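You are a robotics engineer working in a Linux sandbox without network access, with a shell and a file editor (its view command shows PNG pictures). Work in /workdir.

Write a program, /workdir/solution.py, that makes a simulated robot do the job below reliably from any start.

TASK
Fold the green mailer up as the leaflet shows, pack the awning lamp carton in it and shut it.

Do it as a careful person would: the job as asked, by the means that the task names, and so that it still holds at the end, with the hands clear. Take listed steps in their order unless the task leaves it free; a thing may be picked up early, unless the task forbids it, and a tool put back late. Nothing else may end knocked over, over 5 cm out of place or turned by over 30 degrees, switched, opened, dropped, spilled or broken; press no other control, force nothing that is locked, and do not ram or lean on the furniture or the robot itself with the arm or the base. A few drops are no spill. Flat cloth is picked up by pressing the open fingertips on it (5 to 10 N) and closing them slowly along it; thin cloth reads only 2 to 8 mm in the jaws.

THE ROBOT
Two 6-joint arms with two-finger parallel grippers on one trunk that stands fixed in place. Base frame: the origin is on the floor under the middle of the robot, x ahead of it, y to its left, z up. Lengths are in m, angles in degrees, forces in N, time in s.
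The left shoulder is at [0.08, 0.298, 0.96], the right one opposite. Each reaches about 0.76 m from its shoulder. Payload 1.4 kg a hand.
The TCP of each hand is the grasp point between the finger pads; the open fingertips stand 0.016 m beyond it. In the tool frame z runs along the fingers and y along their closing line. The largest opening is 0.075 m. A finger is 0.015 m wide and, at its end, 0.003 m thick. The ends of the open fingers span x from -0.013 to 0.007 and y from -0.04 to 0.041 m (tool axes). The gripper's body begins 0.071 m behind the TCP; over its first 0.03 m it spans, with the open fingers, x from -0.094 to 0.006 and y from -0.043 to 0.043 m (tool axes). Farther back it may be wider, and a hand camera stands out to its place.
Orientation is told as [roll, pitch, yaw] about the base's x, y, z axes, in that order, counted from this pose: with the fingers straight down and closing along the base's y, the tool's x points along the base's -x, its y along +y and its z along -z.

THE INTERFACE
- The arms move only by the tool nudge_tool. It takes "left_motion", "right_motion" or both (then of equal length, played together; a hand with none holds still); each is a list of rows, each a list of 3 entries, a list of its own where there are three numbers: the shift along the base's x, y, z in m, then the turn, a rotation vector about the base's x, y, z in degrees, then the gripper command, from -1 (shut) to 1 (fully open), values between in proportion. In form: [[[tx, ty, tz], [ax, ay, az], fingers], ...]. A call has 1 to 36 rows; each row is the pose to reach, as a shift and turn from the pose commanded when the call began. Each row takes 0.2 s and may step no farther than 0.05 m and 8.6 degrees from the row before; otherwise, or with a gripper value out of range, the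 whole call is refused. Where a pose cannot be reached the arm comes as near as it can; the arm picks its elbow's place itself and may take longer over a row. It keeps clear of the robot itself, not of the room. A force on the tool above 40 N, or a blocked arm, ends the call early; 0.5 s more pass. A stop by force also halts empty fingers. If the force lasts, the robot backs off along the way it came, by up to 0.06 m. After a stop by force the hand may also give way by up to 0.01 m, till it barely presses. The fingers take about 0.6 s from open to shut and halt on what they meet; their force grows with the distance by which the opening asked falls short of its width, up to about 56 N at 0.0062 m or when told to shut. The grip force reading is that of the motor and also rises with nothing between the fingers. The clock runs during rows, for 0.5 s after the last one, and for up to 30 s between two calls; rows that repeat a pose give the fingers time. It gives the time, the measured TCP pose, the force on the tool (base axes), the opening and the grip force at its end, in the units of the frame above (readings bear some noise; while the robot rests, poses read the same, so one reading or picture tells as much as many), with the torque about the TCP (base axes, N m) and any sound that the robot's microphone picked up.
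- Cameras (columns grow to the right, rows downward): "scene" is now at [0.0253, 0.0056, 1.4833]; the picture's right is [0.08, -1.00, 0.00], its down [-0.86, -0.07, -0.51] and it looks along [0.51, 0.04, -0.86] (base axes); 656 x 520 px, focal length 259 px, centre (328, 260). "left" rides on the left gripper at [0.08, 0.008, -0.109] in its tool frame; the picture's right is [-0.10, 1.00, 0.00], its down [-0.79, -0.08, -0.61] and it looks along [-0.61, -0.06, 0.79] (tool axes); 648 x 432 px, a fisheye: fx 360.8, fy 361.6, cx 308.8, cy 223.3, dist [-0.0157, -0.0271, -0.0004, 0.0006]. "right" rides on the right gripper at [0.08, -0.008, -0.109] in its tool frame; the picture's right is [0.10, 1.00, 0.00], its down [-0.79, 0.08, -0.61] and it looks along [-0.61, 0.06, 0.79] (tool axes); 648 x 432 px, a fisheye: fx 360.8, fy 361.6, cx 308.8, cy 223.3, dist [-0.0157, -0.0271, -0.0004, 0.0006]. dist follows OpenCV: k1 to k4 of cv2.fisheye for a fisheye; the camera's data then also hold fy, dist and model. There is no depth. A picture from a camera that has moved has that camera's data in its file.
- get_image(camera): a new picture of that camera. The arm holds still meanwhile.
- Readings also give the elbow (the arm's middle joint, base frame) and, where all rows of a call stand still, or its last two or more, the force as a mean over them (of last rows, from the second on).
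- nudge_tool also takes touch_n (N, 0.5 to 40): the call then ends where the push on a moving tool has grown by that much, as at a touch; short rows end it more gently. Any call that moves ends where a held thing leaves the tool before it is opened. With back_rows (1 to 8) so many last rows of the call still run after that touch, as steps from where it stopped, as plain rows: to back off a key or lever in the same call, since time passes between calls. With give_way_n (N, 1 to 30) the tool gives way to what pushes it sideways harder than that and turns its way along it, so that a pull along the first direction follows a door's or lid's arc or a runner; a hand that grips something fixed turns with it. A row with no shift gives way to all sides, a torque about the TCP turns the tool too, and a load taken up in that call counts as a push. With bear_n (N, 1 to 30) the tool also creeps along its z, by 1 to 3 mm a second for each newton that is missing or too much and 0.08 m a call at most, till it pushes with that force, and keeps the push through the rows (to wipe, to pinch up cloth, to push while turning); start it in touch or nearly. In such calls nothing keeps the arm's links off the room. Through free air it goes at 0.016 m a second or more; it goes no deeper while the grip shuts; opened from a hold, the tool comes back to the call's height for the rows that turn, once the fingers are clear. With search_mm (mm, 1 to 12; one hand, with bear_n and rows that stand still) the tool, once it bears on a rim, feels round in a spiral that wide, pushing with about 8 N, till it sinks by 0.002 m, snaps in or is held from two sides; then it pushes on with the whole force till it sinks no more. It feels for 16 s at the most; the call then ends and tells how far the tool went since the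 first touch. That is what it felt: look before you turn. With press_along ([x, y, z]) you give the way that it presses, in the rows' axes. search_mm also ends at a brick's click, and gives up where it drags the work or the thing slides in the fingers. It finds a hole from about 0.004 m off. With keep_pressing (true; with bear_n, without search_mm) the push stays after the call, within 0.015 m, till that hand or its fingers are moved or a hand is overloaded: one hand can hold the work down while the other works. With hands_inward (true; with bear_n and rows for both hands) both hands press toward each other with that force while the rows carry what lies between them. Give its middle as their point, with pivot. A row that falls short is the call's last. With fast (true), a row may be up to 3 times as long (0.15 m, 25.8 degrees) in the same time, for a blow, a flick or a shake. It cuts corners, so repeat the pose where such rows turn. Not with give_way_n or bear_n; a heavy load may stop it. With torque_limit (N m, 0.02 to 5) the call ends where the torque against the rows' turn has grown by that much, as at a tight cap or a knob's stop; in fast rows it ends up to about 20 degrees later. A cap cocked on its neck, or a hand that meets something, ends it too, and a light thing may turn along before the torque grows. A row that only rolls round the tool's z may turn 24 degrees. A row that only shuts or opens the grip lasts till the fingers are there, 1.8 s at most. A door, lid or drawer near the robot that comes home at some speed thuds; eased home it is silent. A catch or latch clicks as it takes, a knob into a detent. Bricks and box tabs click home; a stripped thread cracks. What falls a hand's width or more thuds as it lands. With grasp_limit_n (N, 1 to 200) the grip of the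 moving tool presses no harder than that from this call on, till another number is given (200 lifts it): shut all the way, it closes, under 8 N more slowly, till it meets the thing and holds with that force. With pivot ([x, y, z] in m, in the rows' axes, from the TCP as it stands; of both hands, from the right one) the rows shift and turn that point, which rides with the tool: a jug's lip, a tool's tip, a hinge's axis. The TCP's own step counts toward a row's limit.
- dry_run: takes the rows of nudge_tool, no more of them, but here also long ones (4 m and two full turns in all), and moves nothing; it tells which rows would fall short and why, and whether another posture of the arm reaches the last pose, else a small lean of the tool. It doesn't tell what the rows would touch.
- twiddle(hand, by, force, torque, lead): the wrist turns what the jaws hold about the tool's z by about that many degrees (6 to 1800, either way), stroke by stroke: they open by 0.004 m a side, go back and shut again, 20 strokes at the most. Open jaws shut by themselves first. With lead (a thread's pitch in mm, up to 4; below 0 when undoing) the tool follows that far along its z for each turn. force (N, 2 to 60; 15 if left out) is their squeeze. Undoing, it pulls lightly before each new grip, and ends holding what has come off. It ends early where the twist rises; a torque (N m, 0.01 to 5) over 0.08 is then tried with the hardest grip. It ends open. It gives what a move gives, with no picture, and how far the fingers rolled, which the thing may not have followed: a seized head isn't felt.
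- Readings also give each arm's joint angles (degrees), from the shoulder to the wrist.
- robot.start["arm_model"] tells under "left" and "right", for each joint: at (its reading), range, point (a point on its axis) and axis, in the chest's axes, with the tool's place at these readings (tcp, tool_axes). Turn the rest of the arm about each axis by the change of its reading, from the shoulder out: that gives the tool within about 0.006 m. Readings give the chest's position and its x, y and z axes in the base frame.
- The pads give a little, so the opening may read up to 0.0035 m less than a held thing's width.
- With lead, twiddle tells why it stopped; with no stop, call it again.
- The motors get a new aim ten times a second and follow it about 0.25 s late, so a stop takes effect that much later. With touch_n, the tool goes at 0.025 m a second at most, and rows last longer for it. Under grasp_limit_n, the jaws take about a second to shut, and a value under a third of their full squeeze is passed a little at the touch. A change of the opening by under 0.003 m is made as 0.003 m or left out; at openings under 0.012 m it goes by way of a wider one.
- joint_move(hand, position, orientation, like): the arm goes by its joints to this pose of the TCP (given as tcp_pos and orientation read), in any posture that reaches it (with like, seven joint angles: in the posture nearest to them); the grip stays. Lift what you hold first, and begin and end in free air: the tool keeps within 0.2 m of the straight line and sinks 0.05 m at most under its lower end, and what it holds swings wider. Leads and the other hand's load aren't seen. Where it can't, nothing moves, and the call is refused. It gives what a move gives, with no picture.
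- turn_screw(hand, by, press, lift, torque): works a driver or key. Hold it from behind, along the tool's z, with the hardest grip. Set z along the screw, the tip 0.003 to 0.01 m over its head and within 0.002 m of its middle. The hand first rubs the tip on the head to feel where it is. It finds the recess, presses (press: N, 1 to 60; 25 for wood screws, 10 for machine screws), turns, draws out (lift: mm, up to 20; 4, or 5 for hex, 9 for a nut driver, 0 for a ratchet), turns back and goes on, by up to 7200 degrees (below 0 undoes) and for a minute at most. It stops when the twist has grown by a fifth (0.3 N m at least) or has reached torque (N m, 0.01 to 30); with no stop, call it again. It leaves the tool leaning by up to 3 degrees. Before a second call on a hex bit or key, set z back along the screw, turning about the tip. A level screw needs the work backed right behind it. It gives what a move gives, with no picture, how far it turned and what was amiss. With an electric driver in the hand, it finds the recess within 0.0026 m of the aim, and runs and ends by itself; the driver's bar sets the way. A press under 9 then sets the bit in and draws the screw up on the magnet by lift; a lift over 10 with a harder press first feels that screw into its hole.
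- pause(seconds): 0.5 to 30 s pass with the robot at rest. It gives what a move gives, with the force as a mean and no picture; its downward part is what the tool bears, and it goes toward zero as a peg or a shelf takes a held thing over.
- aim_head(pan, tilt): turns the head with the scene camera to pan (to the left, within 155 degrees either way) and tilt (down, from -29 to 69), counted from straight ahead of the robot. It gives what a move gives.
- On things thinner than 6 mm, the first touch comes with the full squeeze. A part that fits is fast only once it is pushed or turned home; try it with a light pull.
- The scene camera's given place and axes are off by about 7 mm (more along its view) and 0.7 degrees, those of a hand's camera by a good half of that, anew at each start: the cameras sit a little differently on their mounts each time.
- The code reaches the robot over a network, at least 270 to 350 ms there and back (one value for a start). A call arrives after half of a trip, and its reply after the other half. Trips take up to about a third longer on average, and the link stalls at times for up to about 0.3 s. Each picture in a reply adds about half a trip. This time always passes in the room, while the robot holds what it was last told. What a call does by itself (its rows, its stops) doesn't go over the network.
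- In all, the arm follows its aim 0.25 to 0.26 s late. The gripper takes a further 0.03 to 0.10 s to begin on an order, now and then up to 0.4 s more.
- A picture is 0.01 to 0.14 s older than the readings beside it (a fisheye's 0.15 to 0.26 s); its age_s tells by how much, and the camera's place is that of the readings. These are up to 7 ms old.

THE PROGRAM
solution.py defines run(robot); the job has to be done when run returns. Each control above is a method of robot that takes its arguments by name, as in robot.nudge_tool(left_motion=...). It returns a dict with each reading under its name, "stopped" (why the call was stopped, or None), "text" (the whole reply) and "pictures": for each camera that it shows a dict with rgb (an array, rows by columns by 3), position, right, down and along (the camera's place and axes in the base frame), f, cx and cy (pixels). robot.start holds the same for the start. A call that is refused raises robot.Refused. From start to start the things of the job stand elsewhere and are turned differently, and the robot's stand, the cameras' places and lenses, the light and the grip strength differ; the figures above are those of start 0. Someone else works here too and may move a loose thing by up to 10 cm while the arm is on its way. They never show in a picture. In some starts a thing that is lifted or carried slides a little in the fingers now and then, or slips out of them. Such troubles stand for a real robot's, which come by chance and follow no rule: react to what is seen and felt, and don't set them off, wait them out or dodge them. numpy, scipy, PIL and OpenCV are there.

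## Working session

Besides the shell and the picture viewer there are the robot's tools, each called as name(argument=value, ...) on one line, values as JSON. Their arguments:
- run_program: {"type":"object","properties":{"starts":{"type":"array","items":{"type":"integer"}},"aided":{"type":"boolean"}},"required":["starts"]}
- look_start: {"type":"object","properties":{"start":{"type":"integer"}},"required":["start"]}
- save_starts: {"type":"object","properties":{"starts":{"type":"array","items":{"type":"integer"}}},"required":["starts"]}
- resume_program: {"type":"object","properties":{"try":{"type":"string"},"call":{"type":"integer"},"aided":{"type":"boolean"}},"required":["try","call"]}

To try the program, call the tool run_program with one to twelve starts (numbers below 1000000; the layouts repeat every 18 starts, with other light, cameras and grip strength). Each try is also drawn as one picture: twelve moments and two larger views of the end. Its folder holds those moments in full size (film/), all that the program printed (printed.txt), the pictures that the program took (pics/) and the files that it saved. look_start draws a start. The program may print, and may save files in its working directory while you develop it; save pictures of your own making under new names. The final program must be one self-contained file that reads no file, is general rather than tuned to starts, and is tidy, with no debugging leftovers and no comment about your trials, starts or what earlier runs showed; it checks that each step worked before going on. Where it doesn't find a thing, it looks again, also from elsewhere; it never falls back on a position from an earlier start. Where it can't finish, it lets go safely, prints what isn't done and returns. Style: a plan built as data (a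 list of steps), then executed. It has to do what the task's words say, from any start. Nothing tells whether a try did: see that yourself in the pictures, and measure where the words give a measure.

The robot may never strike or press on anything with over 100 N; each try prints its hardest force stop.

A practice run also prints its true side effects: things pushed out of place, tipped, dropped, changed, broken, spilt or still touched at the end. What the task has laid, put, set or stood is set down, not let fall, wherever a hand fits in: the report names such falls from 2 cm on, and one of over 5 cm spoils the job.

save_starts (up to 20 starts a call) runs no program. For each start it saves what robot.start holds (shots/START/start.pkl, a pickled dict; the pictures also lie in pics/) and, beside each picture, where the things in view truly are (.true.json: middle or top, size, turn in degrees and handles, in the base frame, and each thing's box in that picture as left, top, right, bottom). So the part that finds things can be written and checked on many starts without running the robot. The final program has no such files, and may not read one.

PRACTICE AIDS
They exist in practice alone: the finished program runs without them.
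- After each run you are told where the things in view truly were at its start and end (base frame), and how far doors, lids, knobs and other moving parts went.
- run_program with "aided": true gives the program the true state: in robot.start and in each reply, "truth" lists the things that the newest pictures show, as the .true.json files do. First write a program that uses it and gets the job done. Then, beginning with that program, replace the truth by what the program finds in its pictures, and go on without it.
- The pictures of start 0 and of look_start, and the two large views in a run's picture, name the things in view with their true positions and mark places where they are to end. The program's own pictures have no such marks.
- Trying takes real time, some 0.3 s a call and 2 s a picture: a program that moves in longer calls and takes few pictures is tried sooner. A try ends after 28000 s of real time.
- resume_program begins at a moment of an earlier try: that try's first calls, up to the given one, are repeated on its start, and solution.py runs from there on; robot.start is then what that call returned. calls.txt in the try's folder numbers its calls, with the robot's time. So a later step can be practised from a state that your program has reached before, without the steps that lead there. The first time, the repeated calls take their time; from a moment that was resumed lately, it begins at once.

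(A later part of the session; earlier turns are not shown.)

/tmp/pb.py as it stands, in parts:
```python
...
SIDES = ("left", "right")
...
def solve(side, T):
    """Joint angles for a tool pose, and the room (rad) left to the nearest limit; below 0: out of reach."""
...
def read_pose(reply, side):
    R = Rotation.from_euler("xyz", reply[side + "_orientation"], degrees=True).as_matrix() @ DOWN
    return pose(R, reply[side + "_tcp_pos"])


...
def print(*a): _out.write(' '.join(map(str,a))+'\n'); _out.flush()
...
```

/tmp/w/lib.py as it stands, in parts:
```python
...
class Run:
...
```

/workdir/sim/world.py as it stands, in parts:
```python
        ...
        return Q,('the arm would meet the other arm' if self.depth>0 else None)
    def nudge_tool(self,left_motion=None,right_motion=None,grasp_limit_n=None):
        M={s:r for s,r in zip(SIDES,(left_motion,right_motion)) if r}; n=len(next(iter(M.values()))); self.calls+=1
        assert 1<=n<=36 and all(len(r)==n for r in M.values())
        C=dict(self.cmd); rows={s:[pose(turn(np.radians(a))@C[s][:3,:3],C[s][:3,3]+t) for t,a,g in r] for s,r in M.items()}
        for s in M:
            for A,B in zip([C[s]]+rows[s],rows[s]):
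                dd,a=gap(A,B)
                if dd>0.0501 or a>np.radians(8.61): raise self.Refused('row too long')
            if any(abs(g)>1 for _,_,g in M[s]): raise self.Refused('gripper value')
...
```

```bash
cd /workdir; cat exp/dev.py; cat /tmp/w/ts.py; cat /tmp/w/pic.py; cat /tmp/w/lib.py
```

```text
# ---- development wrapper
import sys,pickle,time,zlib,base64,traceback
np.set_printoptions(precision=4, suppress=True, linewidth=170)
_out=open('log.txt','w'); _print=print
def print(*a): _out.write(' '.join(map(str,a))+'\n'); _out.flush()
SIM=globals().get('SIM')
SHORT={'front wall':'front','back wall':'back','lid':'lid','tuck flap':'flap'}
for _s in SIDES:
    SHORT.update({_s+' front ear':_s+' front ear',_s+' back ear':_s+' back ear',_s+' outer wall':_s+' outer',_s+' wall top':_s+' top',_s+' inner wall':_s+' inner',_s+' lid wing':_s+' wing'})
ABBR={n:''.join(w[0] for w in n.split()).upper() if ' ' in n else n for n in PANELS}
class D:
    job=None; calls=0; box=None; carton=None; angles={}; tilt=(0,0); shown={}; log=[]; states={}; looks=[]; t=0; planned=None; plan=None; when={}; t0=time.time(); counts=[]; ctilt=0; stage=None
def observe(r):
    D.t=r.get('time_s',D.t)
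    for t in r.get('truth') or []:
        n=t['name'][13:]
        if t['name']=='green mailer': D.box=pose(rz(np.radians(t['yaw'])),[t['centre'][0],t['centre'][1],0.74]); D.tilt=(t['tilt'],round(t['centre'][2]*1e3-741.5))
        elif n in SHORT: D.angles[SHORT[n]]=t['now']; D.when[SHORT[n]]=D.calls
        elif 'carton' in t['name']: D.carton=pose(rz(np.radians(t['yaw'])),t['centre']); D.ctilt=t['tilt']
class Spy:
    def __init__(self,robot): self._r=robot; self.Refused=robot.Refused; self.start=robot.start; observe(robot.start)
    def __getattr__(self,name):
        def call(**kw):
            if D.t>globals().get('LIMIT',1500): raise KeyError('too long')
            r=getattr(self._r,name)(**kw); D.calls+=1; observe(r)
            extra=[l for l in r['text'].split('\n') if l.strip() and not l.startswith(('left_','right_','chest','head','time_s','stops so far','left joints','right joints'))]
            if extra and not r.get('pictures'): print('   TEXT',D.calls,' '.join(extra).replace('out of reach, approached as far as the arm can','SHORT').replace('; the commanded pose is now the measured one','')[:230])
            if not SIM: D.log.append(dict(call=D.calls,name=name,kw=kw,r={k:v for k,v in r.items() if k!='pictures'},want={s:(a.want,a.offset,a.push) for s,a in D.job.arms.items()}))
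            return r
        return call
def mm(v): return str((np.asarray(v)*1e3).round().astype(int).tolist()).replace(' ','')
def where(T): return f'{T[0,3]*1e3:.0f},{T[1,3]*1e3:.0f},{bearing(T):.0f}'
def trace(tag,*more):
    job=D.job; B=job.box if D.box is None else D.box; angles=D.angles or job.angle
    def tip(a): return apply(inverse(B)@(SIM.body(a.side+'T') if SIM else a.measured()),vec(0,0,TIP))
    text=' '.join(map(str,(tag,*more)))
    if tag=='option' and any(f.name=='carton_move' for f in traceback.extract_stack()): return
    if tag in('option','travel spare','plan','aside','packing'): return print('     ',text)
    print(('' if tag=='==' else '  ')+f"{text} [{D.calls}] {D.t:.0f}s @{where(B)}"+(f' tilt{D.tilt}' if D.tilt[0] or abs(D.tilt[1])>1 else ''),
          '' if tag=='==' else ' '.join(f"{s[0]}{mm(tip(a))}w{a.opening*1e3:.0f}" for s,a in job.arms.items() if tip(a)[2]<0.12 or a.opening<0.07),
          ' '.join(f'{ABBR[k]}={v:.0f}' for k,v in angles.items() if abs(v-D.shown.get(k,0))>2.5))
    if SIM and SIM.P.get('contacts'): print('      ',' '.join(f'{a}|{b}:{f:.1f}' for (a,b),f in sorted(SIM.contacts().items(),key=lambda x:-x[1])[:12] if f>0.4 and 'carton' not in a).replace('left','L').replace('right','R'))
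    D.shown={k:v if abs(v-D.shown.get(k,0))>2.5 else D.shown.get(k,0) for k,v in angles.items()}
    if SIM and SIM.P.get('film'): SIM.film.append((text[:28],SIM.shot(**SIM.P.get('view',{}))))
    if not SIM and tag in globals().get('PICS',()): [job.robot.get_image(camera=c) for c in ('scene','left','right')]
def freeze(job):
    return pickle.dumps(dict(arms={s:vars(a) for s,a in job.arms.items()},belief=vars(job.belief),mounts=job.mounts,places=job.places,clicks=job.clicks,calls=D.calls))
def thaw(job,st):
    st=pickle.loads(st)
    for s,a in job.arms.items(): vars(a).update(st['arms'][s])
    vars(job.belief).update(st['belief']); job.mounts,job.places,job.clicks,D.calls=st['mounts'],st['places'],st['clicks'],st['calls']; job.recall()
_init,_look,_absorb,_do_step,_make_plan,_survey,_run,_find=Job.__init__,Job.look,Belief.absorb,do_step,make_plan,survey,run,Job.find_again
def init(self,robot): D.job=self; _init(self,robot)
def absorb(self,view): n=_absorb(self,view); D.counts.append(n); return n
def look(self,*arms):
    D.counts=[]; before=freeze(self); c0=D.calls
    if SIM and SIM.P.get('blind'):
        self.pause(0.2); b=self.belief; b.ranges={}; b.unbent={}; b.x[:3]=*D.box[:2,3],np.radians(bearing(D.box)); b.x[3:6]=*D.carton[:2,3],np.radians(bearing(D.carton))
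        for n,k in CREASE_AT.items():
            if n not in b.fixed: b.x[k]=np.radians(D.angles[n])
        for a in arms: b.x[JOINTS_AT[a.side][0]]=solve(a.side,pose(p=SIM.rng.normal(0,SIM.P.get('err',0),3))@SIM.body(a.side+'T'))[0]-a.joints
        self.recall(); return True
    ok=_look(self,*arms); text=''
    D.looks.append(dict(call=c0,before=before,after=freeze(self),sides=[a.side for a in arms],box=D.box,carton=D.carton,angles=dict(D.angles),when=dict(D.when)))
    if D.box is not None:
        E=inverse(D.box)@self.box; text=f'box{mm(E[:2,3])}{bearing(E):+.0f} '
        if self.belief.carton_on_table and D.carton is not None: E=inverse(inverse(D.box)@D.carton)@inverse(self.box)@self.carton; text+=f'carton{mm(E[:2,3])}{(bearing(E)+90)%180-90:+.0f} '
        if SIM: text+=' '.join(a.side[0]+mm(apply(inverse(self.box)@a.measured(),TIP*UP)-apply(inverse(D.box)@SIM.body(a.side+'T'),TIP*UP)) for a in arms)+' '
        text+=' '.join(f'{ABBR[n]}:{self.angle[n]:.0f}/{v:.0f}' for n,v in D.angles.items() if abs(self.angle[n]-v)>4 and D.when[n]>c0)
    else: text=f'@{where(self.box)}'
    print('    look',c0,''.join(a.side[0] for a in arms),str(D.counts).replace(' ',''),text,'' if ok else 'MOVED'); return ok
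Job.__init__,Job.look,Belief.absorb=init,look,absorb
def survey(job):
    if 'STATE' not in globals(): return _survey(job)
    S=pickle.loads(zlib.decompress(base64.b85decode(STATE))); job.table=Table.__new__(Table); vars(job.table).update(S['table']); thaw(job,S['planned']); D.resume=S
def make_plan(job):
    D.planned=freeze(job); D.plan=_make_plan(job); D.index={id(s):(i,k) for i,(_,st) in enumerate(D.plan) for k,s in enumerate(st)}; D.full=list(D.plan); D.skip=None
    if 'STATE' in globals():
        i,k=globals().get('AT') or D.resume['at']; thaw(job,D.resume['state']); D.skip=[id(s) for s in D.plan[i][1][:k]]; del D.plan[:i]
    if SIM and 'upto' in SIM.P: D.plan[:]=[s for s in D.plan if D.full.index(s)<SIM.P['upto']]
    return D.plan
def do_step(job,step):
    if D.skip and id(step)==D.skip[0]: return D.skip.pop(0)
    i=D.full.index(D.plan[0]); k=[id(s) for s in D.full[i][1]].index(id(step)); first=all(at!=(i,k) for at,_ in D.states.values()); D.states.setdefault(D.calls,((i,k),freeze(job)))
    if k==0 and first and i!=D.stage: print('STAGE',i,D.plan[0][0])
    if SIM and k==0 and i!=D.stage and SIM.P.get('frm')!=i: pickle.dump(dict(world=SIM.snapshot(),table=vars(job.table),planned=D.planned,state=freeze(job),at=(i,0)),open(f'/tmp/snap/{SIM.number}_{i}.pkl','wb'))
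    D.stage=i
    return _do_step(job,step)
_recover=recover
def recover(job):
    trace('RECOVER'); D.recovered=getattr(D,'recovered',0)+1
    if D.recovered>(SIM.P.get('recover',9) if SIM else globals().get('RECOVERIES',4)): raise KeyError('too many failures')
    _recover(job)
def run(robot):
    if 'STATE' in globals(): globals()['fit_mount']=lambda *a: None; robot.start['pictures']={s:None for s in SIDES}; _V=View; globals()['View']=lambda p,*a: p and _V(p,*a)
    try: _run(Spy(robot))
    except Exception: print(traceback.format_exc()[-900:])
    job=D.job; B=job.box if D.box is None else D.box
    if D.carton is not None: print('END',' '.join(f'{ABBR[k]}={v:.0f}' for k,v in D.angles.items() if 'ear' not in k and 'top' not in k),'carton',mm((inverse(B)@D.carton)[:3,3]),round(bearing(inverse(B)@D.carton)),f'{D.t:.0f}s')
    if not SIM: pickle.dump(dict(log=D.log,states=D.states,looks=D.looks,planned=D.planned,table=job.table and vars(job.table)),open('log.pkl','wb')); print('real',round(time.time()-D.t0),'cpu',round(time.process_time()))
    return job
def why(job,arm,w,placed):
    other=job.other(arm); q,told=postures_of(job,arm,w); c=balls(arm.side,q,w.opening); r=BALL_RADIUS-WORKING; P=apply(inverse(job.box),c)
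    near=min((float((MAILER.clearance({n:M},P)-r).min()),ABBR[n],int((MAILER.clearance({n:M},P)-r).argmin())) for n,M in placed.items())
    return dict(q=np.degrees(told).round().astype(int).tolist(),body=round(body_clearance(arm.side,balls(arm.side,told,w.opening))*1e3),arm=round(arm_clearance(c,balls(other.side,other.joints+other.offset,other.opening))*1e3),leaf=round((job.table.from_leaflet(c)-BALL_RADIUS).min()*1e3),card=(round(near[0]*1e3),*near[1:]))
import sys,pickle,numpy as np
# usage: ts.py RUN a b names... : truth angles per call
L=pickle.load(open(f'/workdir/runs/{sys.argv[1]}/log.pkl','rb'))['log']; a,b=map(int,sys.argv[2:4])
N={'front':'front wall','back':'back wall','lid':'lid','flap':'tuck flap'}
for s in('left','right'): N.update({s[0].upper()+k:s+' '+v for k,v in dict(FE='front ear',BE='back ear',O='outer wall',T='wall top',I='inner wall',W='lid wing').items()})
for e in L:
    if a<=e['call']<=b:
        t={x['name'][13:]:x for x in e['r'].get('truth') or []}
        if e['name']=='get_image' and e['kw']['camera']!='scene': continue
        print(e['call'],e['name'][:5],''.join(k[0] for k in e['kw'] if 'motion' in k),' '.join(f"{n}={t[N[n]]['now']:.1f}" for n in sys.argv[4:] if N[n] in t), (lambda m: f"tilt {m['tilt']} z{m['centre'][2]*1e3-741:.0f}" if m else '')(t.get('')), *[f"{s[0]}F{np.round(e['r'][s+'_wrist_force']).astype(int).tolist()}" for s in('left','right') if s+'_wrist_force' in e['r']])
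import sys,glob,os,re
sys.path.insert(0,'/workdir/tools'); from mont import montage
# usage: pic.py RUN scale call... : pictures of get_image calls (call numbers as in calls.txt)
d=f'/workdir/runs/{sys.argv[1]}'; calls=[int(l.split()[0]) for l in open(d+'/calls.txt') if 'get_image' in l]
files=sorted((f for f in glob.glob(d+'/pics/*.png') if not os.path.basename(f).startswith('000')),key=lambda f:int(os.path.basename(f).split('_')[0]))
assert len(files)==len(calls),(len(files),len(calls))
m=dict(zip(calls,files)); sel=[int(c) for c in sys.argv[3:]]
from PIL import Image; import numpy as np
def load(c):
    im=Image.open(m[c]).convert('RGB')
    if 'scene' in m[c]: im=im.crop((110,90,434,306)).resize((648,432),Image.LANCZOS) if not os.environ.get('R') else im.crop((230,90,554,306)).resize((648,432),Image.LANCZOS)
    return np.array(im)
montage([load(c) for c in sel],'/workdir/out/m.png',cols=min(2,len(sel)),scale=float(sys.argv[2]),labels=[f'{c} {os.path.basename(m[c])}' for c in sel])
import sys,os,pickle,numpy as np
os.chdir('/tmp/w')
src=open('/tmp/p.py').read().split('# ---- development wrapper')[0]; exec(src); trace=lambda *a:None
np.set_printoptions(precision=1,suppress=True,linewidth=170)
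NAMES={'front wall':'front','back wall':'back','lid':'lid','tuck flap':'flap'}
for _s in SIDES: NAMES.update({_s+' front ear':_s+' front ear',_s+' back ear':_s+' back ear',_s+' outer wall':_s+' outer',_s+' wall top':_s+' top',_s+' inner wall':_s+' inner',_s+' lid wing':_s+' wing'})
class Run:
    def __init__(s,name):
        s.P=pickle.load(open(f'/workdir/runs/{name}/log.pkl','rb')); s.log={e['call']:e for e in s.P['log']}; s.text=open(f'/workdir/runs/{name}/log.txt').read()
    def truth(s,call):
        ang={};box=carton=None
        for c in range(1,call+1):
            for t in s.log[c]['r'].get('truth') or []:
                n=t['name'][13:]
                if t['name']=='green mailer': box=pose(rz(np.radians(t['yaw'])),[*t['centre'][:2],0.74])
                elif n in NAMES: ang[NAMES[n]]=t['now']
                elif 'carton' in t['name']: carton=pose(rz(np.radians(t['yaw'])),t['centre'])
        return box,ang,carton
    def look(s,call): return [l for l in s.P['looks'] if l['call']<=call][-1]
    def belief(s,call):
        b=Belief(); vars(b).update(pickle.loads(s.look(call)['after'])['belief']); return b
    def hand(s,call,side):
        "measured hand pose in the true box frame, gauge removed by the last look"
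        c=call
        while side+'_opening' not in s.log[c]['r']: c-=1
        l=s.look(call); b=s.belief(call); G=l['box']@inverse(b.mailer())
        q=solve(side,read_pose(s.log[c]['r'],side))[0]+b.offset(side)
        return inverse(s.truth(call)[0])@G@forward(side,q),s.log[c]['r'][side+'_opening']
    def calls(s,pat): return [int(x) for x in re.findall(pat+r'.*?\[(\d+)\] \d+s',s.text)]
```

```bash
cd /workdir; for s in 129 130 131 134 135 136 141 143; do echo "-- $s"; awk '/STAGE 11/,/STAGE 12/' runs/043_start$s/log.txt | grep -E "turned|squeezed|folded|let go" | cut -c1-170 | head -6; done; python3 /tmp/w/ts.py 043_start126 378 393 lid flap RW
```

```text
-- 129
  folded (-30, 55, -1) [424] 863s @373,135,-110 l[-62,-71,28]w2 r[63,98,183]w2 back=85 lid=-19 flap=113
  let go [426] 868s @373,136,-110 l[-61,-70,28]w2 r[108,50,270]w30 back=89 lid=-6 flap=57
  turned (80, 1, 15) [432] 881s @369,136,-111 tilt(1, 0) l[-62,-69,28]w2 r[74,73,147]w49 lid=8 RW=4
  squeezed [433] 884s @369,136,-111 l[-62,-69,28]w2 r[56,74,142]w0 RW=10
  turned (80, 1, 15) [440] 898s @371,137,-111 l[-60,-70,28]w2 r[86,51,134]w49 RW=92
  squeezed [441] 902s @374,138,-109 l[-61,-70,28]w2 r[70,53,134]w6 RW=172
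-- 130
  folded (-30, 55, -1) [368] 762s @369,136,-110 l[-53,-70,36]w2 r[68,98,184]w2 back=84 lid=-19 flap=113
  let go [370] 767s @370,136,-110 l[-52,-71,36]w2 r[110,54,271]w30 back=89 lid=-6 flap=53
  turned (80, 1, 15) [376] 779s @366,137,-112 tilt(1, 0) l[-51,-71,35]w2 r[78,75,148]w50 lid=8 RW=4
  squeezed [377] 783s @366,137,-112 l[-51,-71,35]w2 r[62,74,140]w1 RW=10
  turned (80, 1, 15) [384] 796s @366,137,-111 l[-52,-70,35]w2 r[88,51,136]w47 RW=95
  squeezed [385] 800s @368,139,-110 l[-51,-70,35]w2 r[72,55,136]w6 RW=172
-- 131
  folded (-30, 55, -1) [376] 754s @367,147,-108 l[-50,-61,39]w3 r[78,101,183]w2 back=85 lid=-21 flap=115
  let go [378] 759s @368,147,-108 l[-50,-62,39]w3 r[117,56,271]w30 back=89 lid=-7 flap=51
  turned (80, 1, 15) [384] 771s @365,147,-109 tilt(1, 2) l[-50,-61,39]w3 r[87,77,150]w52 lid=9 RW=6
  squeezed [385] 775s @365,148,-109 l[-49,-61,39]w3 r[70,75,140]w0 RW=16
  turned (80, 1, 15) [392] 788s @366,148,-109 l[-49,-61,39]w3 r[95,54,135]w48 lid=-1 RW=97
  squeezed [393] 792s @368,149,-108 l[-49,-61,39]w3 r[78,58,136]w6 lid=3 RW=172
-- 134
  folded (-30, 55, -1) [388] 814s @364,156,-105 l[-47,-53,36]w2 r[89,102,179]w2 back=85 lid=-21 flap=114
  let go [390] 819s @364,156,-105 l[-47,-53,36]w2 r[127,54,270]w30 back=89 lid=-7 flap=53
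  turned (80, 1, 8) [396] 834s @360,155,-106 tilt(1, 0) l[-47,-51,36]w2 r[101,78,149]w53 lid=11 RW=11
  squeezed [397] 838s @361,156,-106 l[-46,-52,35]w2 r[79,79,147]w0 lid=8
  turned (80, 1, 15) [404] 851s @362,156,-106 tilt(1, 0) l[-46,-52,35]w2 r[105,57,135]w48 RW=95
  squeezed [405] 856s @363,157,-105 l[-46,-52,35]w2 r[86,60,136]w6 RW=172
-- 135
  folded (-30, 55, -1) [370] 734s @378,138,-108 l[-51,-77,36]w2 r[76,86,183]w2 back=85 lid=-22 flap=115
  let go [372] 739s @379,139,-108 l[-50,-77,36]w2 r[121,41,271]w30 back=89 lid=-8 flap=56
  turned (80, 1, 8) [378] 754s @375,139,-110 tilt(1, 2) l[-48,-77,36]w2 r[88,61,150]w46 lid=9 RW=11
  squeezed [379] 757s @375,139,-110 l[-49,-77,36]w2 r[66,65,147]w0 
  turned (80, 1, 15) [386] 770s @375,140,-109 tilt(1, 0) l[-49,-76,36]w2 r[94,42,136]w51 RW=95
  squeezed [387] 774s @377,141,-108 l[-50,-76,36]w2 r[77,45,136]w6 RW=172
-- 136
  folded (-30, 55, -1) [422] 882s @365,138,-109 l[-55,-66,37]w2 r[68,101,180]w2 back=85 lid=-22 flap=115
  let go [424] 886s @366,139,-109 l[-54,-66,37]w2 r[112,58,272]w30 back=89 lid=-8 flap=54
  turned (80, 1, 8) [430] 902s @363,139,-110 tilt(1, 2) l[-53,-65,37]w2 r[84,77,150]w54 lid=11 front=91 RW=9
  squeezed [431] 905s @363,139,-110 tilt(1, 0) l[-53,-65,37]w2 r[60,78,147]w0 lid=8
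  turned (80, 1, 15) [438] 919s @364,140,-109 tilt(1, 0) l[-54,-65,37]w2 r[90,54,137]w47 RW=94
  squeezed [439] 924s @365,141,-109 l[-53,-65,37]w2 r[71,58,136]w6 RW=172
-- 141
  folded (-30, 55, -1) [412] 848s @384,136,-109 l[-49,-84,38]w2 r[73,84,181]w2 back=85 lid=-22 flap=115
  let go [414] 852s @384,136,-108 l[-51,-83,38]w2 r[116,39,274]w30 back=89 lid=-8 flap=59
  turned (80, 1, 8) [420] 868s @380,136,-110 tilt(1, 2) l[-49,-83,38]w2 r[86,57,149]w46 lid=9 RW=10
  squeezed [421] 871s @380,136,-110 tilt(1, 0) l[-49,-83,38]w2 r[63,59,146]w0 
  turned (80, 1, 15) [428] 886s @381,137,-109 tilt(1, 0) l[-50,-82,38]w2 r[92,34,136]w47 lid=-0 RW=97
  squeezed [429] 890s @383,138,-109 l[-49,-83,38]w2 r[74,41,136]w6 lid=2 RW=172
-- 143
  folded (-30, 55, -1) [391] 830s @362,134,-110 l[-57,-66,36]w2 r[65,104,181]w2 back=85 lid=-22 flap=115
  let go [393] 836s @363,134,-110 l[-57,-67,36]w2 r[106,55,273]w30 back=89 lid=-8 flap=52
  turned (80, 1, 8) [399] 851s @361,135,-110 tilt(1, 2) l[-57,-66,36]w3 r[83,73,150]w46 front=91 lid=10 RW=11
  squeezed [400] 855s @361,135,-110 l[-57,-66,36]w2 r[60,73,145]w0 RW=16
  turned (80, 1, 15) [407] 868s @361,135,-110 tilt(1, 0) l[-57,-66,36]w2 r[85,53,136]w50 RW=96
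  squeezed [408] 873s @362,136,-110 l[-56,-66,36]w2 r[68,58,135]w6 RW=172
378 nudge r lid=-7.6 flap=57.6 RW=0.1 tilt 0 z1 lF[-3, 0, 10] rF[3, 1, 2]
379 get_i  lid=-7.6 flap=57.6 RW=0.1 tilt 0 z0
381 nudge r lid=-7.6 RW=0.1 tilt 0 z1 lF[-1, -1, 8] rF[-4, 0, 3]
382 get_i  lid=-7.6 RW=0.1 tilt 0 z0
384 nudge r lid=9.7 flap=57.6 RW=11.5 tilt 1 z1 lF[-3, 1, 9] rF[-2, -6, 3]
385 nudge r lid=6.8 flap=57.6 RW=14.8 tilt 0 z1 lF[-2, 0, 9] rF[-2, -4, 3]
386 nudge r lid=1.9 flap=57.6 RW=6.8 tilt 0 z0 lF[-2, 0, 11] rF[4, 2, -2]
387 get_i  lid=1.9 flap=57.6 RW=6.9 tilt 0 z0
389 nudge r lid=1.6 RW=6.6 tilt 0 z0 lF[-2, 0, 8] rF[-5, 0, 2]
390 get_i  lid=1.6 flap=57.6 RW=6.6 tilt 0 z0
392 nudge r lid=-0.9 flap=57.6 RW=96.6 tilt 0 z1 lF[-1, 1, 10] rF[-3, -5, 1]
393 nudge r lid=2.8 flap=57.6 RW=172.0 tilt 0 z0 lF[-2, 1, 9] rF[-2, -8, 3]
```

```bash
cd /workdir; R=1 python3 /tmp/w/pic.py 043_start126 0.8 382 383 389 391 2>&1 | tail -1; sed -n 378,396p runs/043_start126/calls.txt | cut -c1-100
```

```text
KeyError: 389
378 805.1 s nudge_tool
379 805.6 s get_image
380 806.3 s get_image
381 813.4 s nudge_tool
382 813.8 s get_image
383 814.4 s get_image
384 820.9 s nudge_tool
385 824.7 s nudge_tool
386 827.2 s nudge_tool
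387 827.6 s get_image
388 828.2 s get_image
389 831.1 s nudge_tool
390 831.5 s get_image
391 832.1 s get_image
392 838.4 s nudge_tool
393 842.6 s nudge_tool
394 844.2 s nudge_tool
395 855.1 s pause
396 858.8 s nudge_tool
```

```bash
cd /workdir; R=1 python3 /tmp/w/pic.py 043_start126 0.8 382 383 390 391 2>&1 | tail -1
```

```text
(no output)
```

View /workdir/out/m.png

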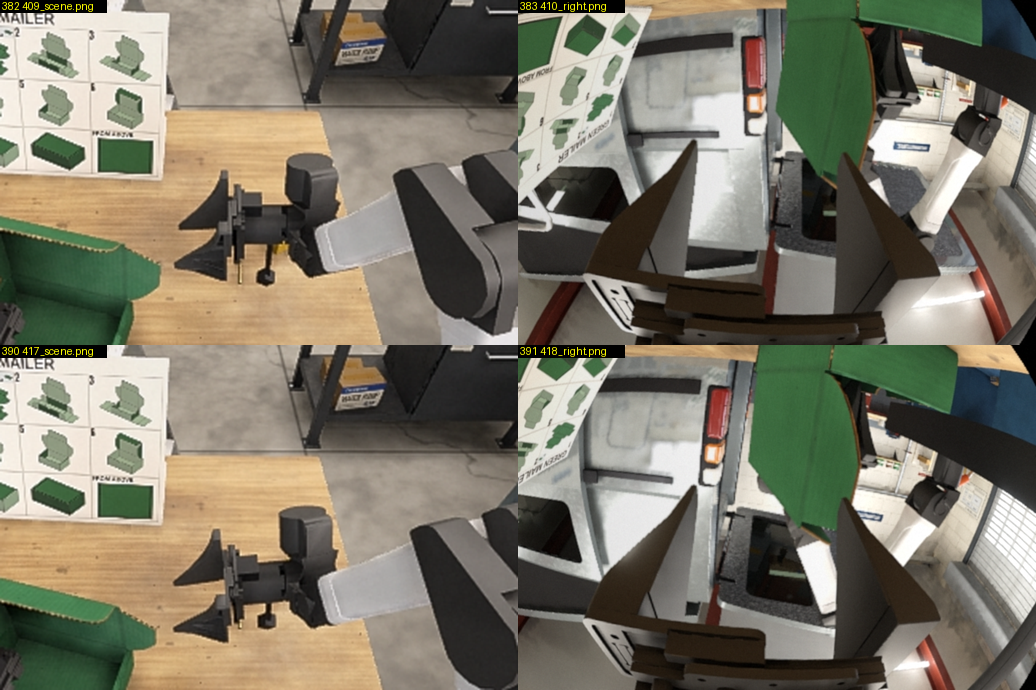

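```bash
cd /workdir; echo "-- 143"; grep -n -B12 -A10 "slipped from the jaws" runs/043_start143/log.txt | cut -c1-260 | head -40; echo "-- 130"; awk '/STAGE 12/,/STAGE 13/' runs/043_start130/log.txt | cut -c1-260
```

```text
-- 143
1-    look 5 l [509,455] box[4,-1]-0 carton[-3,-2]+1  
2-    look 8 r [333,455] box[2,3]+0 carton[0,-3]+1  
3-      plan left right 0.8 [(0.37, 0.173, -95), (0.41, 0.17, -95)]
4-STAGE 0 lay the blank out and start its side panels
5-== set_aside r [10] 18s @394,292,-61  
6-      aside 0.008
7-    look 11 r [395,140] box[1,3]+0 carton[-2,-4]+1  
8-  taken [15] 33s @394,292,-61 r[382,70,21]w58 
9-   TEXT 17 stopped in row 4 (right hand): the held thing left the tool
10:set_aside: the carton has slipped from the jaws
11-    look 18 r [412,171] box[1,3]+0 carton[-4,-2]+1  
12-== set_aside r [20] 41s @394,292,-61  
13-      aside 0.014
14-    look 21 r [422,182] box[1,3]+0 carton[-3,-2]+1  
15-  taken [25] 52s @394,292,-61 r[394,43,21]w57 
16-    look 27 r [343,119] box[1,3]+0  
17-  set [30] 63s @394,292,-61 r[438,-289,16]w52 
18-    look 31 r [423,220] box[-2,5]-0 carton[-5,1]+1  
19-== park r [33] 65s @394,292,-61  
20-== pry l left back ear [34] 70s @394,292,-61  
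-- 130
STAGE 12 pack the carton
== pack r [393] 830s @368,139,-110  
      packing -0.244
      aside -0.12
    look 395 r [513,156] box[0,-3]+1 carton[-1,-1]+0 LT:90/85 LI:90/94 RT:90/81 RI:90/98 
    look 398 r [514,155] box[0,-3]+1 carton[0,-1]+0 LT:90/85 LI:90/94 RT:90/81 RI:90/98 
== pack r [400] 844s @368,139,-110  
      packing -0.139
      aside 0.002
    look 401 r [582,154,581,154] box[0,-3]+1 carton[0,0]+1 LT:90/85 LI:90/94 RT:90/81 RI:90/98 
   TEXT 404 stopped in row 10 (right hand): the force on the tool passed its limit at 40 N (the readings are from after the stop)
pack: the right hand was stopped
    look 405 r [529,150] box[0,-3]+1 carton[-1,0]-1 LT:90/85 LI:90/94 RT:90/81 RI:90/98 
== pack r [407] 857s @368,139,-110  
      packing -0.115
      aside 0.012
    look 408 r [550,142] box[0,-3]+1 carton[-1,-1]-0 LT:90/85 LI:90/94 RT:90/81 RI:90/98 
  taken [412] 868s @368,139,-110 r[249,391,19]w58 
    look 414 r [420,186,419,186] box[-1,-3]+1 LT:90/85 LI:90/94 RT:90/81 RI:90/98 
  set [417] 879s @368,139,-110 r[355,106,16]w51 
    look 418 r [505,269,506,269] box[-1,-3]+1 carton[0,0]+0 LT:90/85 LI:90/94 RT:90/81 
== pack r [420] 881s @368,139,-110  
      packing 0.003
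    look 421 r [502,279,502,279] box[-1,-3]+1 carton[0,-1]+0 LT:90/85 LI:90/94 RT:90/81 
  taken [425] 892s @368,139,-110 r[357,107,9]w51 
    look 427 r [214,74] box[-1,-3]+1 LT:90/85 LI:90/94 RT:90/81 RI:90/98 
  set [430] 906s @367,140,-110 r[24,-14,17]w51 
  packed 0.59 [ 4. -5.] [433] 911s @364,141,-112  
    look 433 r [405,299] box[0,-3]+2 LT:90/85 LI:90/94 RT:90/81 RI:90/98 
STAGE 13 shut the lid
```

```bash
cd /workdir; echo "-- 129"; awk '/STAGE 5/,/STAGE 6/' runs/043_start129/log.txt | cut -c1-230; echo "-- 136"; grep -n -B12 -A12 "fold_outer_wall has not worked" runs/043_start136/log.txt | cut -c1-230
```

```text
-- 129
STAGE 5 raise the front wall
== raise_front r [197] 374s @414,157,-91  LT=1 LI=15
    look 199 r [272,161] box[-8,-2]+2 carton[-1,-1]+0  
    look 204 l [274,194] box[-8,-2]+2 carton[-2,-1]+0  
  rocked [207] 399s @416,157,-91 tilt(12, 14) l[-62,155,51]w0 r[-2,-147,47]w0 
  under [208] 402s @419,158,-91 tilt(11, 12) l[-61,153,51]w0 r[-4,-121,6]w0 
   TEXT 213 stopped in row 1 (left hand): the force on the tool passed its limit at 40 N (the readings are from after the stop)
raise_front: the left hand was stopped
    look 214 r [233,73,232,75] box[-8,-2]+1 carton[0,-1]+0 front:1/8 
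raise the front wall: raise_front has not worked
  RECOVER [216] 417s @432,155,-91 l[-14,19,8]w0 r[18,-154,55]w16 front=8
    look 218  [227] box[-7,-2]+1 carton[0,0]+0 front:1/8 
    look 221 lr [516,271,280,512,283,293] box[-7,-2]+1 carton[-1,0]+1  
== raise_front r [224] 432s @432,156,-91  
    look 226 r [264,145] box[-7,-2]+1 carton[-1,2]+1  
    look 231 l [243,179] box[-7,-2]+1 carton[-2,0]+0  
  rocked [234] 454s @435,155,-91 tilt(14, 16) l[-65,146,42]w0 r[26,-145,49]w0 
  under [235] 458s @435,156,-91 tilt(14, 16) l[-64,149,44]w0 r[27,-118,4]w0 
  holds [240] 469s @436,153,-90 l[14,17,-6]w0 r[22,-119,4]w0 front=23
  started [241] 472s @436,153,-90 l[14,17,-6]w0 r[21,-96,35]w0 front=54
  stage 78 short 3 gain 1.0 [242] 473s @436,153,-90 l[14,17,-6]w0 r[20,-80,45]w0 front=72
  stage 113 short 2 gain 1.07 [243] 475s @436,153,-90 l[14,17,-6]w0 r[23,-53,46]w0 front=109
  stage 148 short 3 gain 1.14 [244] 477s @436,153,-90 l[14,17,-6]w0 r[27,-28,33]w0 front=143 LFE=-14 RFE=-14
  stage 148 short -1 gain 1.23 [245] 480s @436,153,-90 l[14,17,-6]w0 r[27,-27,30]w0 front=147 LFE=-28 RFE=-28
  stage 148 short -2 gain 1.16 [247] 485s @436,153,-90 l[14,17,-6]w0 r[27,-25,29]w0 LFE=-37 RFE=-37
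  stage 148 short -2 gain 1.04 [249] 492s @436,153,-90 l[14,17,-6]w0 r[26,-25,29]w0 front=150 LFE=-41 RFE=-41
  stage 148 short -3 gain 0.91 [251] 502s @436,153,-90 l[14,17,-6]w0 r[26,-25,29]w0 
  stage 148 short -3 gain 0.77 [253] 515s @436,153,-90 l[14,17,-6]w0 r[26,-25,29]w0 LFE=-44 RFE=-44
    look 256 r [267,194] box[-8,-2]+1 carton[1,-2]+1 RFE:-14/-23 
== stand_by r [258] 521s @436,153,-90  front=90 LFE=-23 RFE=-23
STAGE 6 fold the far front ear in
-- 136
139-== fold_outer_wall r [235] 484s @425,218,-89  RFE=89
140-    look 236 r [487,220] box[0,0]+0 carton[2,-1]+0  
141-  started [239] 496s @424,218,-89 l[-51,-78,42]w2 r[224,-7,37]w0 
142-  stage 57 short 0 gain 1.0 [240] 498s @424,218,-89 l[-51,-78,42]w2 r[169,-5,92]w0 
143-  stage 92 short -6 gain 1.0 [241] 501s @424,218,-89 l[-51,-78,42]w2 r[104,-8,56]w0 
144-    look 242 r [410,152,484,201] box[0,1]+0 carton[0,-1]+1  
145-== fold_outer_wall r [244] 504s @424,218,-89  
146-    look 245 r [483,238] box[0,1]+0 carton[1,-1]+1  
147-  started [248] 514s @424,218,-89 l[-51,-78,42]w2 r[225,-6,37]w0 
148-  stage 57 short 2 gain 1.0 [249] 517s @424,218,-89 l[-51,-78,42]w2 r[170,-5,90]w0 
149-  stage 92 short -5 gain 1.05 [250] 520s @424,218,-89 l[-51,-78,42]w2 r[105,-6,58]w0 
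150-    look 251 r [409,146,487,200] box[0,1]-0 carton[1,-2]+1  
151:fold the far front ear in: fold_outer_wall has not worked
152-  RECOVER [253] 523s @424,218,-89 l[-51,-78,42]w2 r[233,-14,147]w0 
153-    look 255  [522,521] box[-1,0]+1 carton[-2,2]+0  
154-    look 258 lr [537,320,359] box[-1,0]+1 carton[-1,1]+0  
155-== hold_front l [261] 539s @424,217,-90  LFE=-10
156-    look 263 l [497,78] box[-1,0]+1 carton[-2,2]+0  
157-  pinched [267] 553s @425,219,-89 l[-50,-76,40]w2 LFE=-5
158-  holds [268] 555s @428,220,-89 l[-50,-77,39]w2 
159-    look 268 l [467,59,466,80] box[-1,0]+1 carton[-1,2]+0 LFE:-10/-4 front:74/80 
160-== fold_outer_wall r [270] 555s @428,220,-89  
161-    look 272 r [489,256,490,284] box[0,0]+1 carton[-1,3]-0  
162-  started [275] 567s @428,220,-88 l[-49,-73,42]w2 r[228,-8,33]w0 RO=3 RT=4 RI=19
163-  stage 57 short 10 gain 1.0 [276] 569s @429,220,-88 l[-49,-73,42]w2 r[174,-9,83]w0 RO=34 RT=10 RI=28
```

```bash
cd /workdir; python3 /tmp/w/ts.py 043_start136 232 252 RO RT RI RFE; grep -n "RI=\|pry" runs/043_start136/log.txt | head -24 | cut -c1-150; python3 /tmp/w/ts.py 043_start129 207 214 front back; grep -h "fold_outer_wall" -A3 runs/043_start1{26,29,30,31,34,35,41,43}/log.txt | grep started | cut -c1-140
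```

```text
232 nudge r RO=0.0 RT=-0.1 RI=11.5 RFE=172.0 tilt 0 z2 lF[1, 1, 3] rF[2, 1, 2]
233 nudge r RO=0.0 RT=-0.1 RI=11.5 RFE=89.1 tilt 0 z2 lF[1, 0, 3] rF[0, 1, -2]
234 get_i  RO=0.0 RT=-0.1 RI=11.5 RFE=89.1 tilt 0 z2
236 nudge r RO=0.0 RT=-0.1 RI=11.5 RFE=89.1 tilt 0 z2 lF[1, 1, 4] rF[0, 0, 2]
237 get_i  RO=0.0 RT=-0.1 RI=11.5 RFE=89.1 tilt 0 z2
239 nudge r RO=0.0 RT=-0.1 RI=11.5 RFE=89.1 tilt 0 z2 lF[2, 0, 3] rF[0, -1, -3]
240 nudge r RO=0.0 RT=-0.1 RI=11.5 RFE=89.1 tilt 0 z2 lF[2, 0, 3] rF[-1, -2, -3]
241 nudge r RO=0.0 RT=-0.1 RI=11.5 RFE=89.2 tilt 0 z2 lF[0, 0, 4] rF[-1, -2, 2]
242 nudge r RO=0.0 RT=-0.1 RI=11.5 RFE=89.1 tilt 0 z2 lF[2, 1, 4] rF[0, 1, -2]
243 get_i  RO=0.0 RT=-0.1 RI=11.5 RFE=89.1 tilt 0 z2
245 nudge r RO=0.0 RT=-0.1 RI=11.5 RFE=89.1 tilt 0 z2 lF[0, 0, 4] rF[0, 0, 2]
246 get_i  RO=0.0 RT=-0.1 RI=11.5 RFE=89.1 tilt 0 z2
248 nudge r RO=0.5 RT=0.7 RI=12.7 RFE=89.1 tilt 0 z2 lF[2, -1, 4] rF[0, 0, -2]
249 nudge r RO=0.5 RT=0.7 RI=12.7 RFE=89.1 tilt 0 z2 lF[2, -1, 2] rF[0, 0, -2]
250 nudge r RO=0.5 RT=0.7 RI=12.7 RFE=89.1 tilt 0 z2 lF[0, -1, 2] rF[0, -2, 1]
251 nudge r RO=0.5 RT=0.7 RI=12.7 RFE=89.1 tilt 0 z2 lF[1, 1, 3] rF[0, 0, -3]
252 get_i  RO=0.5 RT=0.7 RI=12.7 RFE=89.1 tilt 0 z2
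13:== pry l left back ear [24] 48s @277,268,-63  
26:== pry l left inner [49] 85s @310,210,-89  LBE=22
33:== pry l right back ear [62] 107s @310,211,-89  LT=-0 LI=12
40:== pry l right inner [75] 128s @310,211,-89  RBE=15
44:  caught 11 38 0 [84] 142s @310,211,-89 l[209,2,6]w57 RI=7
45:  tilted [85] 145s @310,211,-89 l[200,1,22]w57 RT=6 RI=35
48:== stand_by l [88] 148s @311,213,-89  RT=-0 RI=12
162:  started [275] 567s @428,220,-88 l[-49,-73,42]w2 r[228,-8,33]w0 RO=3 RT=4 RI=19
163:  stage 57 short 10 gain 1.0 [276] 569s @429,220,-88 l[-49,-73,42]w2 r[174,-9,83]w0 RO=34 RT=10 RI=28
166:  stage 92 short -10 gain 1.55 [279] 575s @429,220,-88 l[-49,-73,42]w2 r[99,-8,76]w0 RBE=96 RO=94 RFE=114 RT=2 RI=14
205:  over [330] 685s @437,225,-91 l[-107,30,29]w2 r[81,-2,80]w60 RO=90 RT=35 RI=35
207:  squeezed [332] 691s @437,226,-91 l[-106,30,29]w2 r[95,-2,33]w22 RT=98 RI=61
208:  hard [333] 694s @437,226,-91 l[-106,30,29]w2 r[96,-1,33]w19 RT=85 RI=80
209:  hard [334] 696s @436,228,-91 l[-105,32,30]w2 r[101,-1,35]w9 back=87 RT=70 RI=110
211:  seat 1 [336] 702s @438,227,-91 l[-106,30,30]w2 r[102,0,34]w9 RT=73 RI=107
213:  seat 3 [339] 710s @438,230,-90 l[-105,32,29]w2 r[102,-1,33]w9 RT=77 RI=103
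215:  seat 4 [341] 714s @437,232,-91 l[-105,30,29]w2 r[103,2,32]w9 RT=80 RI=100
254:  squeezed [393] 816s @385,175,-65 l[-68,63,138]w6 r[17,-2,3]w0 LW=172 RI=98
306:END LO=90 LI=86 back=91 LW=103 lid=92 front=89 flap=88 RO=90 RW=102 RI=98 carton [5,-4,19] 165 1086s
207 nudge l front=0.7 back=38.3 tilt 12 z15 lF[-10, 0, 0] rF[0, 0, 2]
208 nudge r front=0.7 back=37.7 tilt 11 z13 lF[-7, 0, 0] rF[-5, -3, 8]
209 nudge l front=0.7 back=37.0 tilt 11 z14 lF[7, 0, 0] rF[-6, -4, 8]
210 nudge l front=0.7 back=37.0 tilt 11 z14 lF[6, 0, -2] rF[-5, -4, 8]
211 nudge l front=10.9 back=37.0 tilt 7 z8 lF[1, 1, 19] rF[-4, -2, 7]
212 nudge l front=11.4 back=37.0 tilt 6 z8 lF[3, 1, 19] rF[-5, -4, 8]
213 nudge l front=14.2 back=37.2 tilt 3 z4 lF[1, 0, 4] rF[-2, -1, 1]
214 nudge r front=7.7 back=37.6 tilt 0 z1 lF[1, 1, 1] rF[3, 5, -2]
  started [230] 484s @410,190,-84 l[-32,-63,39]w2 r[249,-9,31]w0 RT=4 RI=21
  started [263] 550s @414,190,-86 l[-207,12,36]w0 r[63,-63,42]w2 LO=5 LT=6 LI=25
  started [284] 573s @428,158,-86 l[-62,-74,31]w2 r[224,-6,32]w0 RO=4 RT=4 RI=19
  started [320] 643s @433,157,-88 l[-233,-25,28]w0 r[45,-75,41]w2 front=79 LO=4 LT=6 LI=22
  started [227] 468s @414,164,-88 l[-51,-76,41]w3 r[230,-9,34]w0 RO=3 RT=4 RI=20
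  started [261] 536s @419,164,-89 l[-221,-19,37]w0 r[51,-77,43]w3 LO=8 LT=6 LI=22
  started [240] 477s @433,184,-92 l[-47,-75,42]w2 r[237,-6,32]w0 RO=4 RI=17 RT=4
  started [273] 540s @436,185,-92 l[-220,5,40]w0 r[38,-72,44]w3 LO=9 LT=6 LI=18
  started [242] 521s @414,229,-81 l[-34,-63,40]w2 r[247,-14,31]w0 RO=4 RT=4 RI=16
  started [277] 589s @416,232,-81 l[-206,12,34]w0 r[46,-69,46]w3 LO=5 LT=6 LI=23
  started [230] 457s @432,164,-89 l[-51,-87,41]w2 r[229,-18,35]w0 RO=4 RT=4 RI=18
  started [263] 520s @434,166,-89 l[-223,-20,37]w0 r[32,-87,45]w2 LO=8 LT=6 LI=21
  started [255] 514s @433,159,-87 l[-59,-87,41]w3 r[223,-25,33]w0 RT=5 RI=25
  started [289] 581s @438,156,-89 l[-228,-28,36]w0 r[45,-89,41]w3 LO=6 LT=6 LI=22
  started [248] 519s @414,165,-92 l[-54,-70,40]w3 r[224,-1,40]w0 
  started [257] 538s @414,165,-92 l[-53,-71,40]w3 r[227,0,35]w0 RT=5 RI=22
  started [291] 606s @420,162,-94 l[-226,-13,36]w0 r[46,-73,43]w3 LO=6 LT=6 LI=22
```

```bash
cd /workdir; sed -n 1,4p runs/043_start127/log.txt | cut -c1-200; awk '/STAGE 4/,/STAGE 5/' runs/043_start127/log.txt | cut -c1-200; cat > /tmp/w/dev1.py <<'E'
exec(open('/tmp/w/lib.py').read())
import glob
allv=[]
for n in (126,127,129,130,131,134,135,136,137,138,141,143):
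    R=Run(f'043_start{n}'); out=[]
    for c,e in R.log.items():
        if e['name']=='nudge_tool' and R.log.get(c+1,{}).get('name')=='get_image' and not e['r']['stopped']:
            for s in SIDES:
                if s+'_motion' in e['kw']:
                    want,off,push=e['want'][s]
                    if np.any(push): continue
                    q=solve(s,read_pose(e['r'],s))[0]; d=np.degrees(np.abs(q-want)).max()
                    if n!=127: allv.append(d)
                    if d>2.5: out.append(f'{c}{s[0]}:{d:.0f}')
    print(n,' '.join(out[:30]))
print(np.percentile(allv,[50,90,95,99]))
E
python3 /tmp/w/dev1.py
```

```text
    look 5 l [490,319] box[-4,-1]+0 carton[4,2]-1  
    look 8 r [344,298] box[-2,-4]-0 carton[3,2]-0  
      plan right right 2.3 [(0.41, -0.18, -90), (0.45, -0.18, -90)]
STAGE 0 lay the blank out and start its side panels
STAGE 4 draw the blank to the work place
== drag r right inner [150] 301s @422,-181,-87  
    look 151 r [401,211] box[4,-10]-2 carton[-1,-1]-0  
  pinched [155] 311s @424,-147,-89 r[227,-10,33]w4 RI=28 RT=6 back=34
    look 156 r [329,164,331,165] box[5,-8]-2 carton[0,1]+1 RI:45/34 RT:-0/11 MOVED
  dragged [158] 312s @454,-151,-89 r[221,-11,40]w2 RI=34 RT=11
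    look 159 r [336,187] box[6,-9]-2 carton[-1,0]+1 RI:45/35 RT:-0/11 
  dragged [161] 316s @465,-165,-89 r[223,-13,41]w2 
    look 162 r [330,193] box[6,-9]-1 carton[2,3]+0 RI:44/36 RT:-0/9 
  dragged [164] 318s @467,-174,-90 r[223,-11,41]w2 
    look 165 r [362,149] box[6,-9]-2 carton[0,0]+1  
STAGE 5 raise the front wall
126 31l:4 34l:5 37l:4 159l:4 162l:3 165l:3 202l:3
127 31r:6 34r:4 37r:10 156r:4 159r:3 162r:4 165r:11 174r:13 200r:14 204r:11 212r:7
129 44l:4 47l:4 50l:5 186l:3 189l:3 192l:3 260l:3 328l:3 349l:4 388l:4 395l:4 466l:5
130 31l:6 34l:7 156l:3 159l:4 162l:4 165l:4 370r:3 445r:4
131 90l:3 150l:3 212l:4 302l:4 350l:4 357l:3
134 31l:5 34l:6 37l:6 170l:4 173l:4 176l:3
135 31l:3 157l:3 160l:3 163l:3 166l:3 269l:3
136 167l:5 170l:4 173l:4
137 44l:3 170l:3 173l:3 176l:3 413l:3
138 47l:3 169l:5 172l:4 175l:4 182r:3 382l:3
141 31l:3 182l:3 185l:3 191l:4 295l:6
143 177l:3 180l:3 183l:3 429r:3
[0.9 2.3 3.1 4.7]
```

```bash
cd /workdir; cat > /tmp/w/dev2.py <<'E'
exec(open('/tmp/w/lib.py').read())
R=Run('043_start127')
for c in (162,165,168,169,170,171,172,173,174):
    e=R.log[c]
    if e['name']!='nudge_tool': continue
    t=[l for l in e['r']['text'].split('\n') if not l.startswith(('left_','chest','head','time'))]
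    print(c,[k for k in e['kw']],len(e['kw'].get('right_motion',[])),np.degrees(e['want']['right'][0]).round(), '|'.join(t)[:420])
R=Run('043_start141'); import re
i=R.text.index('look 295'); print(R.text[i-300:i+200])
E
python3 /tmp/w/dev2.py
```

```text
162 ['right_motion'] 1 [-24.  73. -46. -11. -29. -35.] right_tcp_pos: [0.4637, -0.403, 0.782]|right_orientation: [36.8, -1.6, 4.1]|right_wrist_force: [-9.2, 7.3, 4.8]|right_moment: [0.29, 0.05, -0.1]|right_opening: 0.0023|right_gripper_force: 53.9|right_joint angles: [-23.9, 71.6, 0.0, 45.2, 81.3, 57.4, -33.8]|right_elbow: [0.307, -0.409, 1.044]|right joints allow a turn about the tool's z of: [160.0, -80.0]
165 ['right_motion'] 4 [-27.  84. -76.  -2. -28. -39.] right_tcp_pos: [0.5361, -0.4889, 0.7889]|right_orientation: [20.2, -19.4, 8.7]|right_wrist_force: [-6.3, 4.2, -0.2]|right_moment: [-0.18, -0.53, -0.03]|right_opening: 0.0505|right_gripper_force: 0.1|right_joint angles: [-27.5, 79.0, 0.0, 21.6, 76.4, 62.4, -39.0]|right_elbow: [0.3081, -0.4291, 1.0111]|right joints allow a turn about the tool's z of: [0.0, -80.0]
168 ['grasp_limit_n', 'left_motion'] 0 [-27.  84. -76.  -2. -28. -39.] right_tcp_pos: [0.5364, -0.4883, 0.7713]|right_orientation: [21.0, -19.0, 6.8]|right_wrist_force: [5.3, -2.7, -1.8]|right_mean force: [5.7, -3.33, -2.0]|right_moment: [0.06, 0.07, -0.02]|right_opening: 0.0505|right_gripper_force: 0.0|right_joint angles: [-27.6, 79.4, 0.0, 24.9, 72.6, 62.1, -37.2]|right_elbow: [0.3081, -0.4302, 1.0091]|left joints allow a turn about the tool's z of: [70.0, -170.0]
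169 ['left_motion'] 0 [-27.  84. -76.  -2. -28. -39.] right_tcp_pos: [0.5366, -0.4885, 0.7718]|right_orientation: [21.0, -19.1, 6.8]|right_wrist_force: [4.1, -2.3, -1.4]|right_moment: [0.03, 0.04, -0.02]|right_opening: 0.0505|right_gripper_force: 0.2|right_joint angles: [-27.6, 79.3, 0.0, 25.0, 72.5, 62.1, -37.2]|right_elbow: [0.3081, -0.4302, 1.0091]|left joints allow a turn about the tool's z of: [80.0, -150.0]
172 ['left_motion'] 0 [-27.  84. -76.  -2. -28. -39.] right_tcp_pos: [0.5367, -0.4888, 0.7721]|right_orientation: [20.9, -19.1, 6.8]|right_wrist_force: [4.9, -2.3, -1.5]|right_moment: [0.09, 0.08, -0.03]|right_opening: 0.0505|right_gripper_force: 0.0|right_joint angles: [-27.6, 79.3, 0.0, 25.0, 72.5, 62.1, -37.2]|right_elbow: [0.3071, -0.4301, 1.009]|left joints allow a turn about the tool's z of: [80.0, -150.0]
173 ['grasp_limit_n', 'right_motion'] 1 [-27.  84. -76.  -2. -28. -39.] right_tcp_pos: [0.5436, -0.492, 0.7844]|right_orientation: [19.6, -21.0, 7.3]|right_wrist_force: [-0.3, -0.1, -1.2]|right_mean force: [0.93, -0.58, -1.17]|right_moment: [0.02, -0.02, -0.03]|right_opening: 0.0|right_gripper_force: 41.9|right_joint angles: [-27.6, 77.6, 0.0, 25.4, 71.5, 62.1, -37.2]|right_elbow: [0.306, -0.4289, 1.0171]|right joints allow a turn about the tool's z of: [0.0, -80.0]
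174 ['right_motion'] 18 [  8.  46. -23. -50. -12. -36.] right_tcp_pos: [0.6303, -0.2277, 0.8904]|right_orientation: [-18.1, -36.9, 57.5]|right_wrist_force: [-7.0, 0.4, 1.1]|right_moment: [-0.07, -0.08, 0.03]|right_opening: 0.0|right_gripper_force: 41.6|right_joint angles: [5.7, 44.1, 0.0, 70.6, 27.1, 75.1, -40.5]|right_elbow: [0.2628, -0.2799, 1.1501]|right joints allow a turn about the tool's z of: [160.0, -80.0]
3 LO=38 LT=10 LI=27
  stage 92 short -7 gain 1.2 [291] 586s @438,156,-89 l[-108,-26,71]w0 r[46,-89,41]w3 LO=94 LT=2 LBE=97 LI=15 LFE=112
    look 292 l [415,169] box[-5,-15]+0 carton[-2,2]+1 RI:22/18 
STAGE 8 roll the far side wall in
== stand_back l [294] 590s @438,156,-89  LO=45 LBE=91 LFE=91
    look 295 l [356,176] box[-4,-15]+1 carton[-2,4]+0 RI:22/18 
  pinched [299] 601s @438,156,-89 l[-109,46,37]w2 r[46,-89,41]w3 
  stands (90, 88, 44) [300] 606s @437,157,-88 l[-113,14,20]w2 r[45,-89,41]
```

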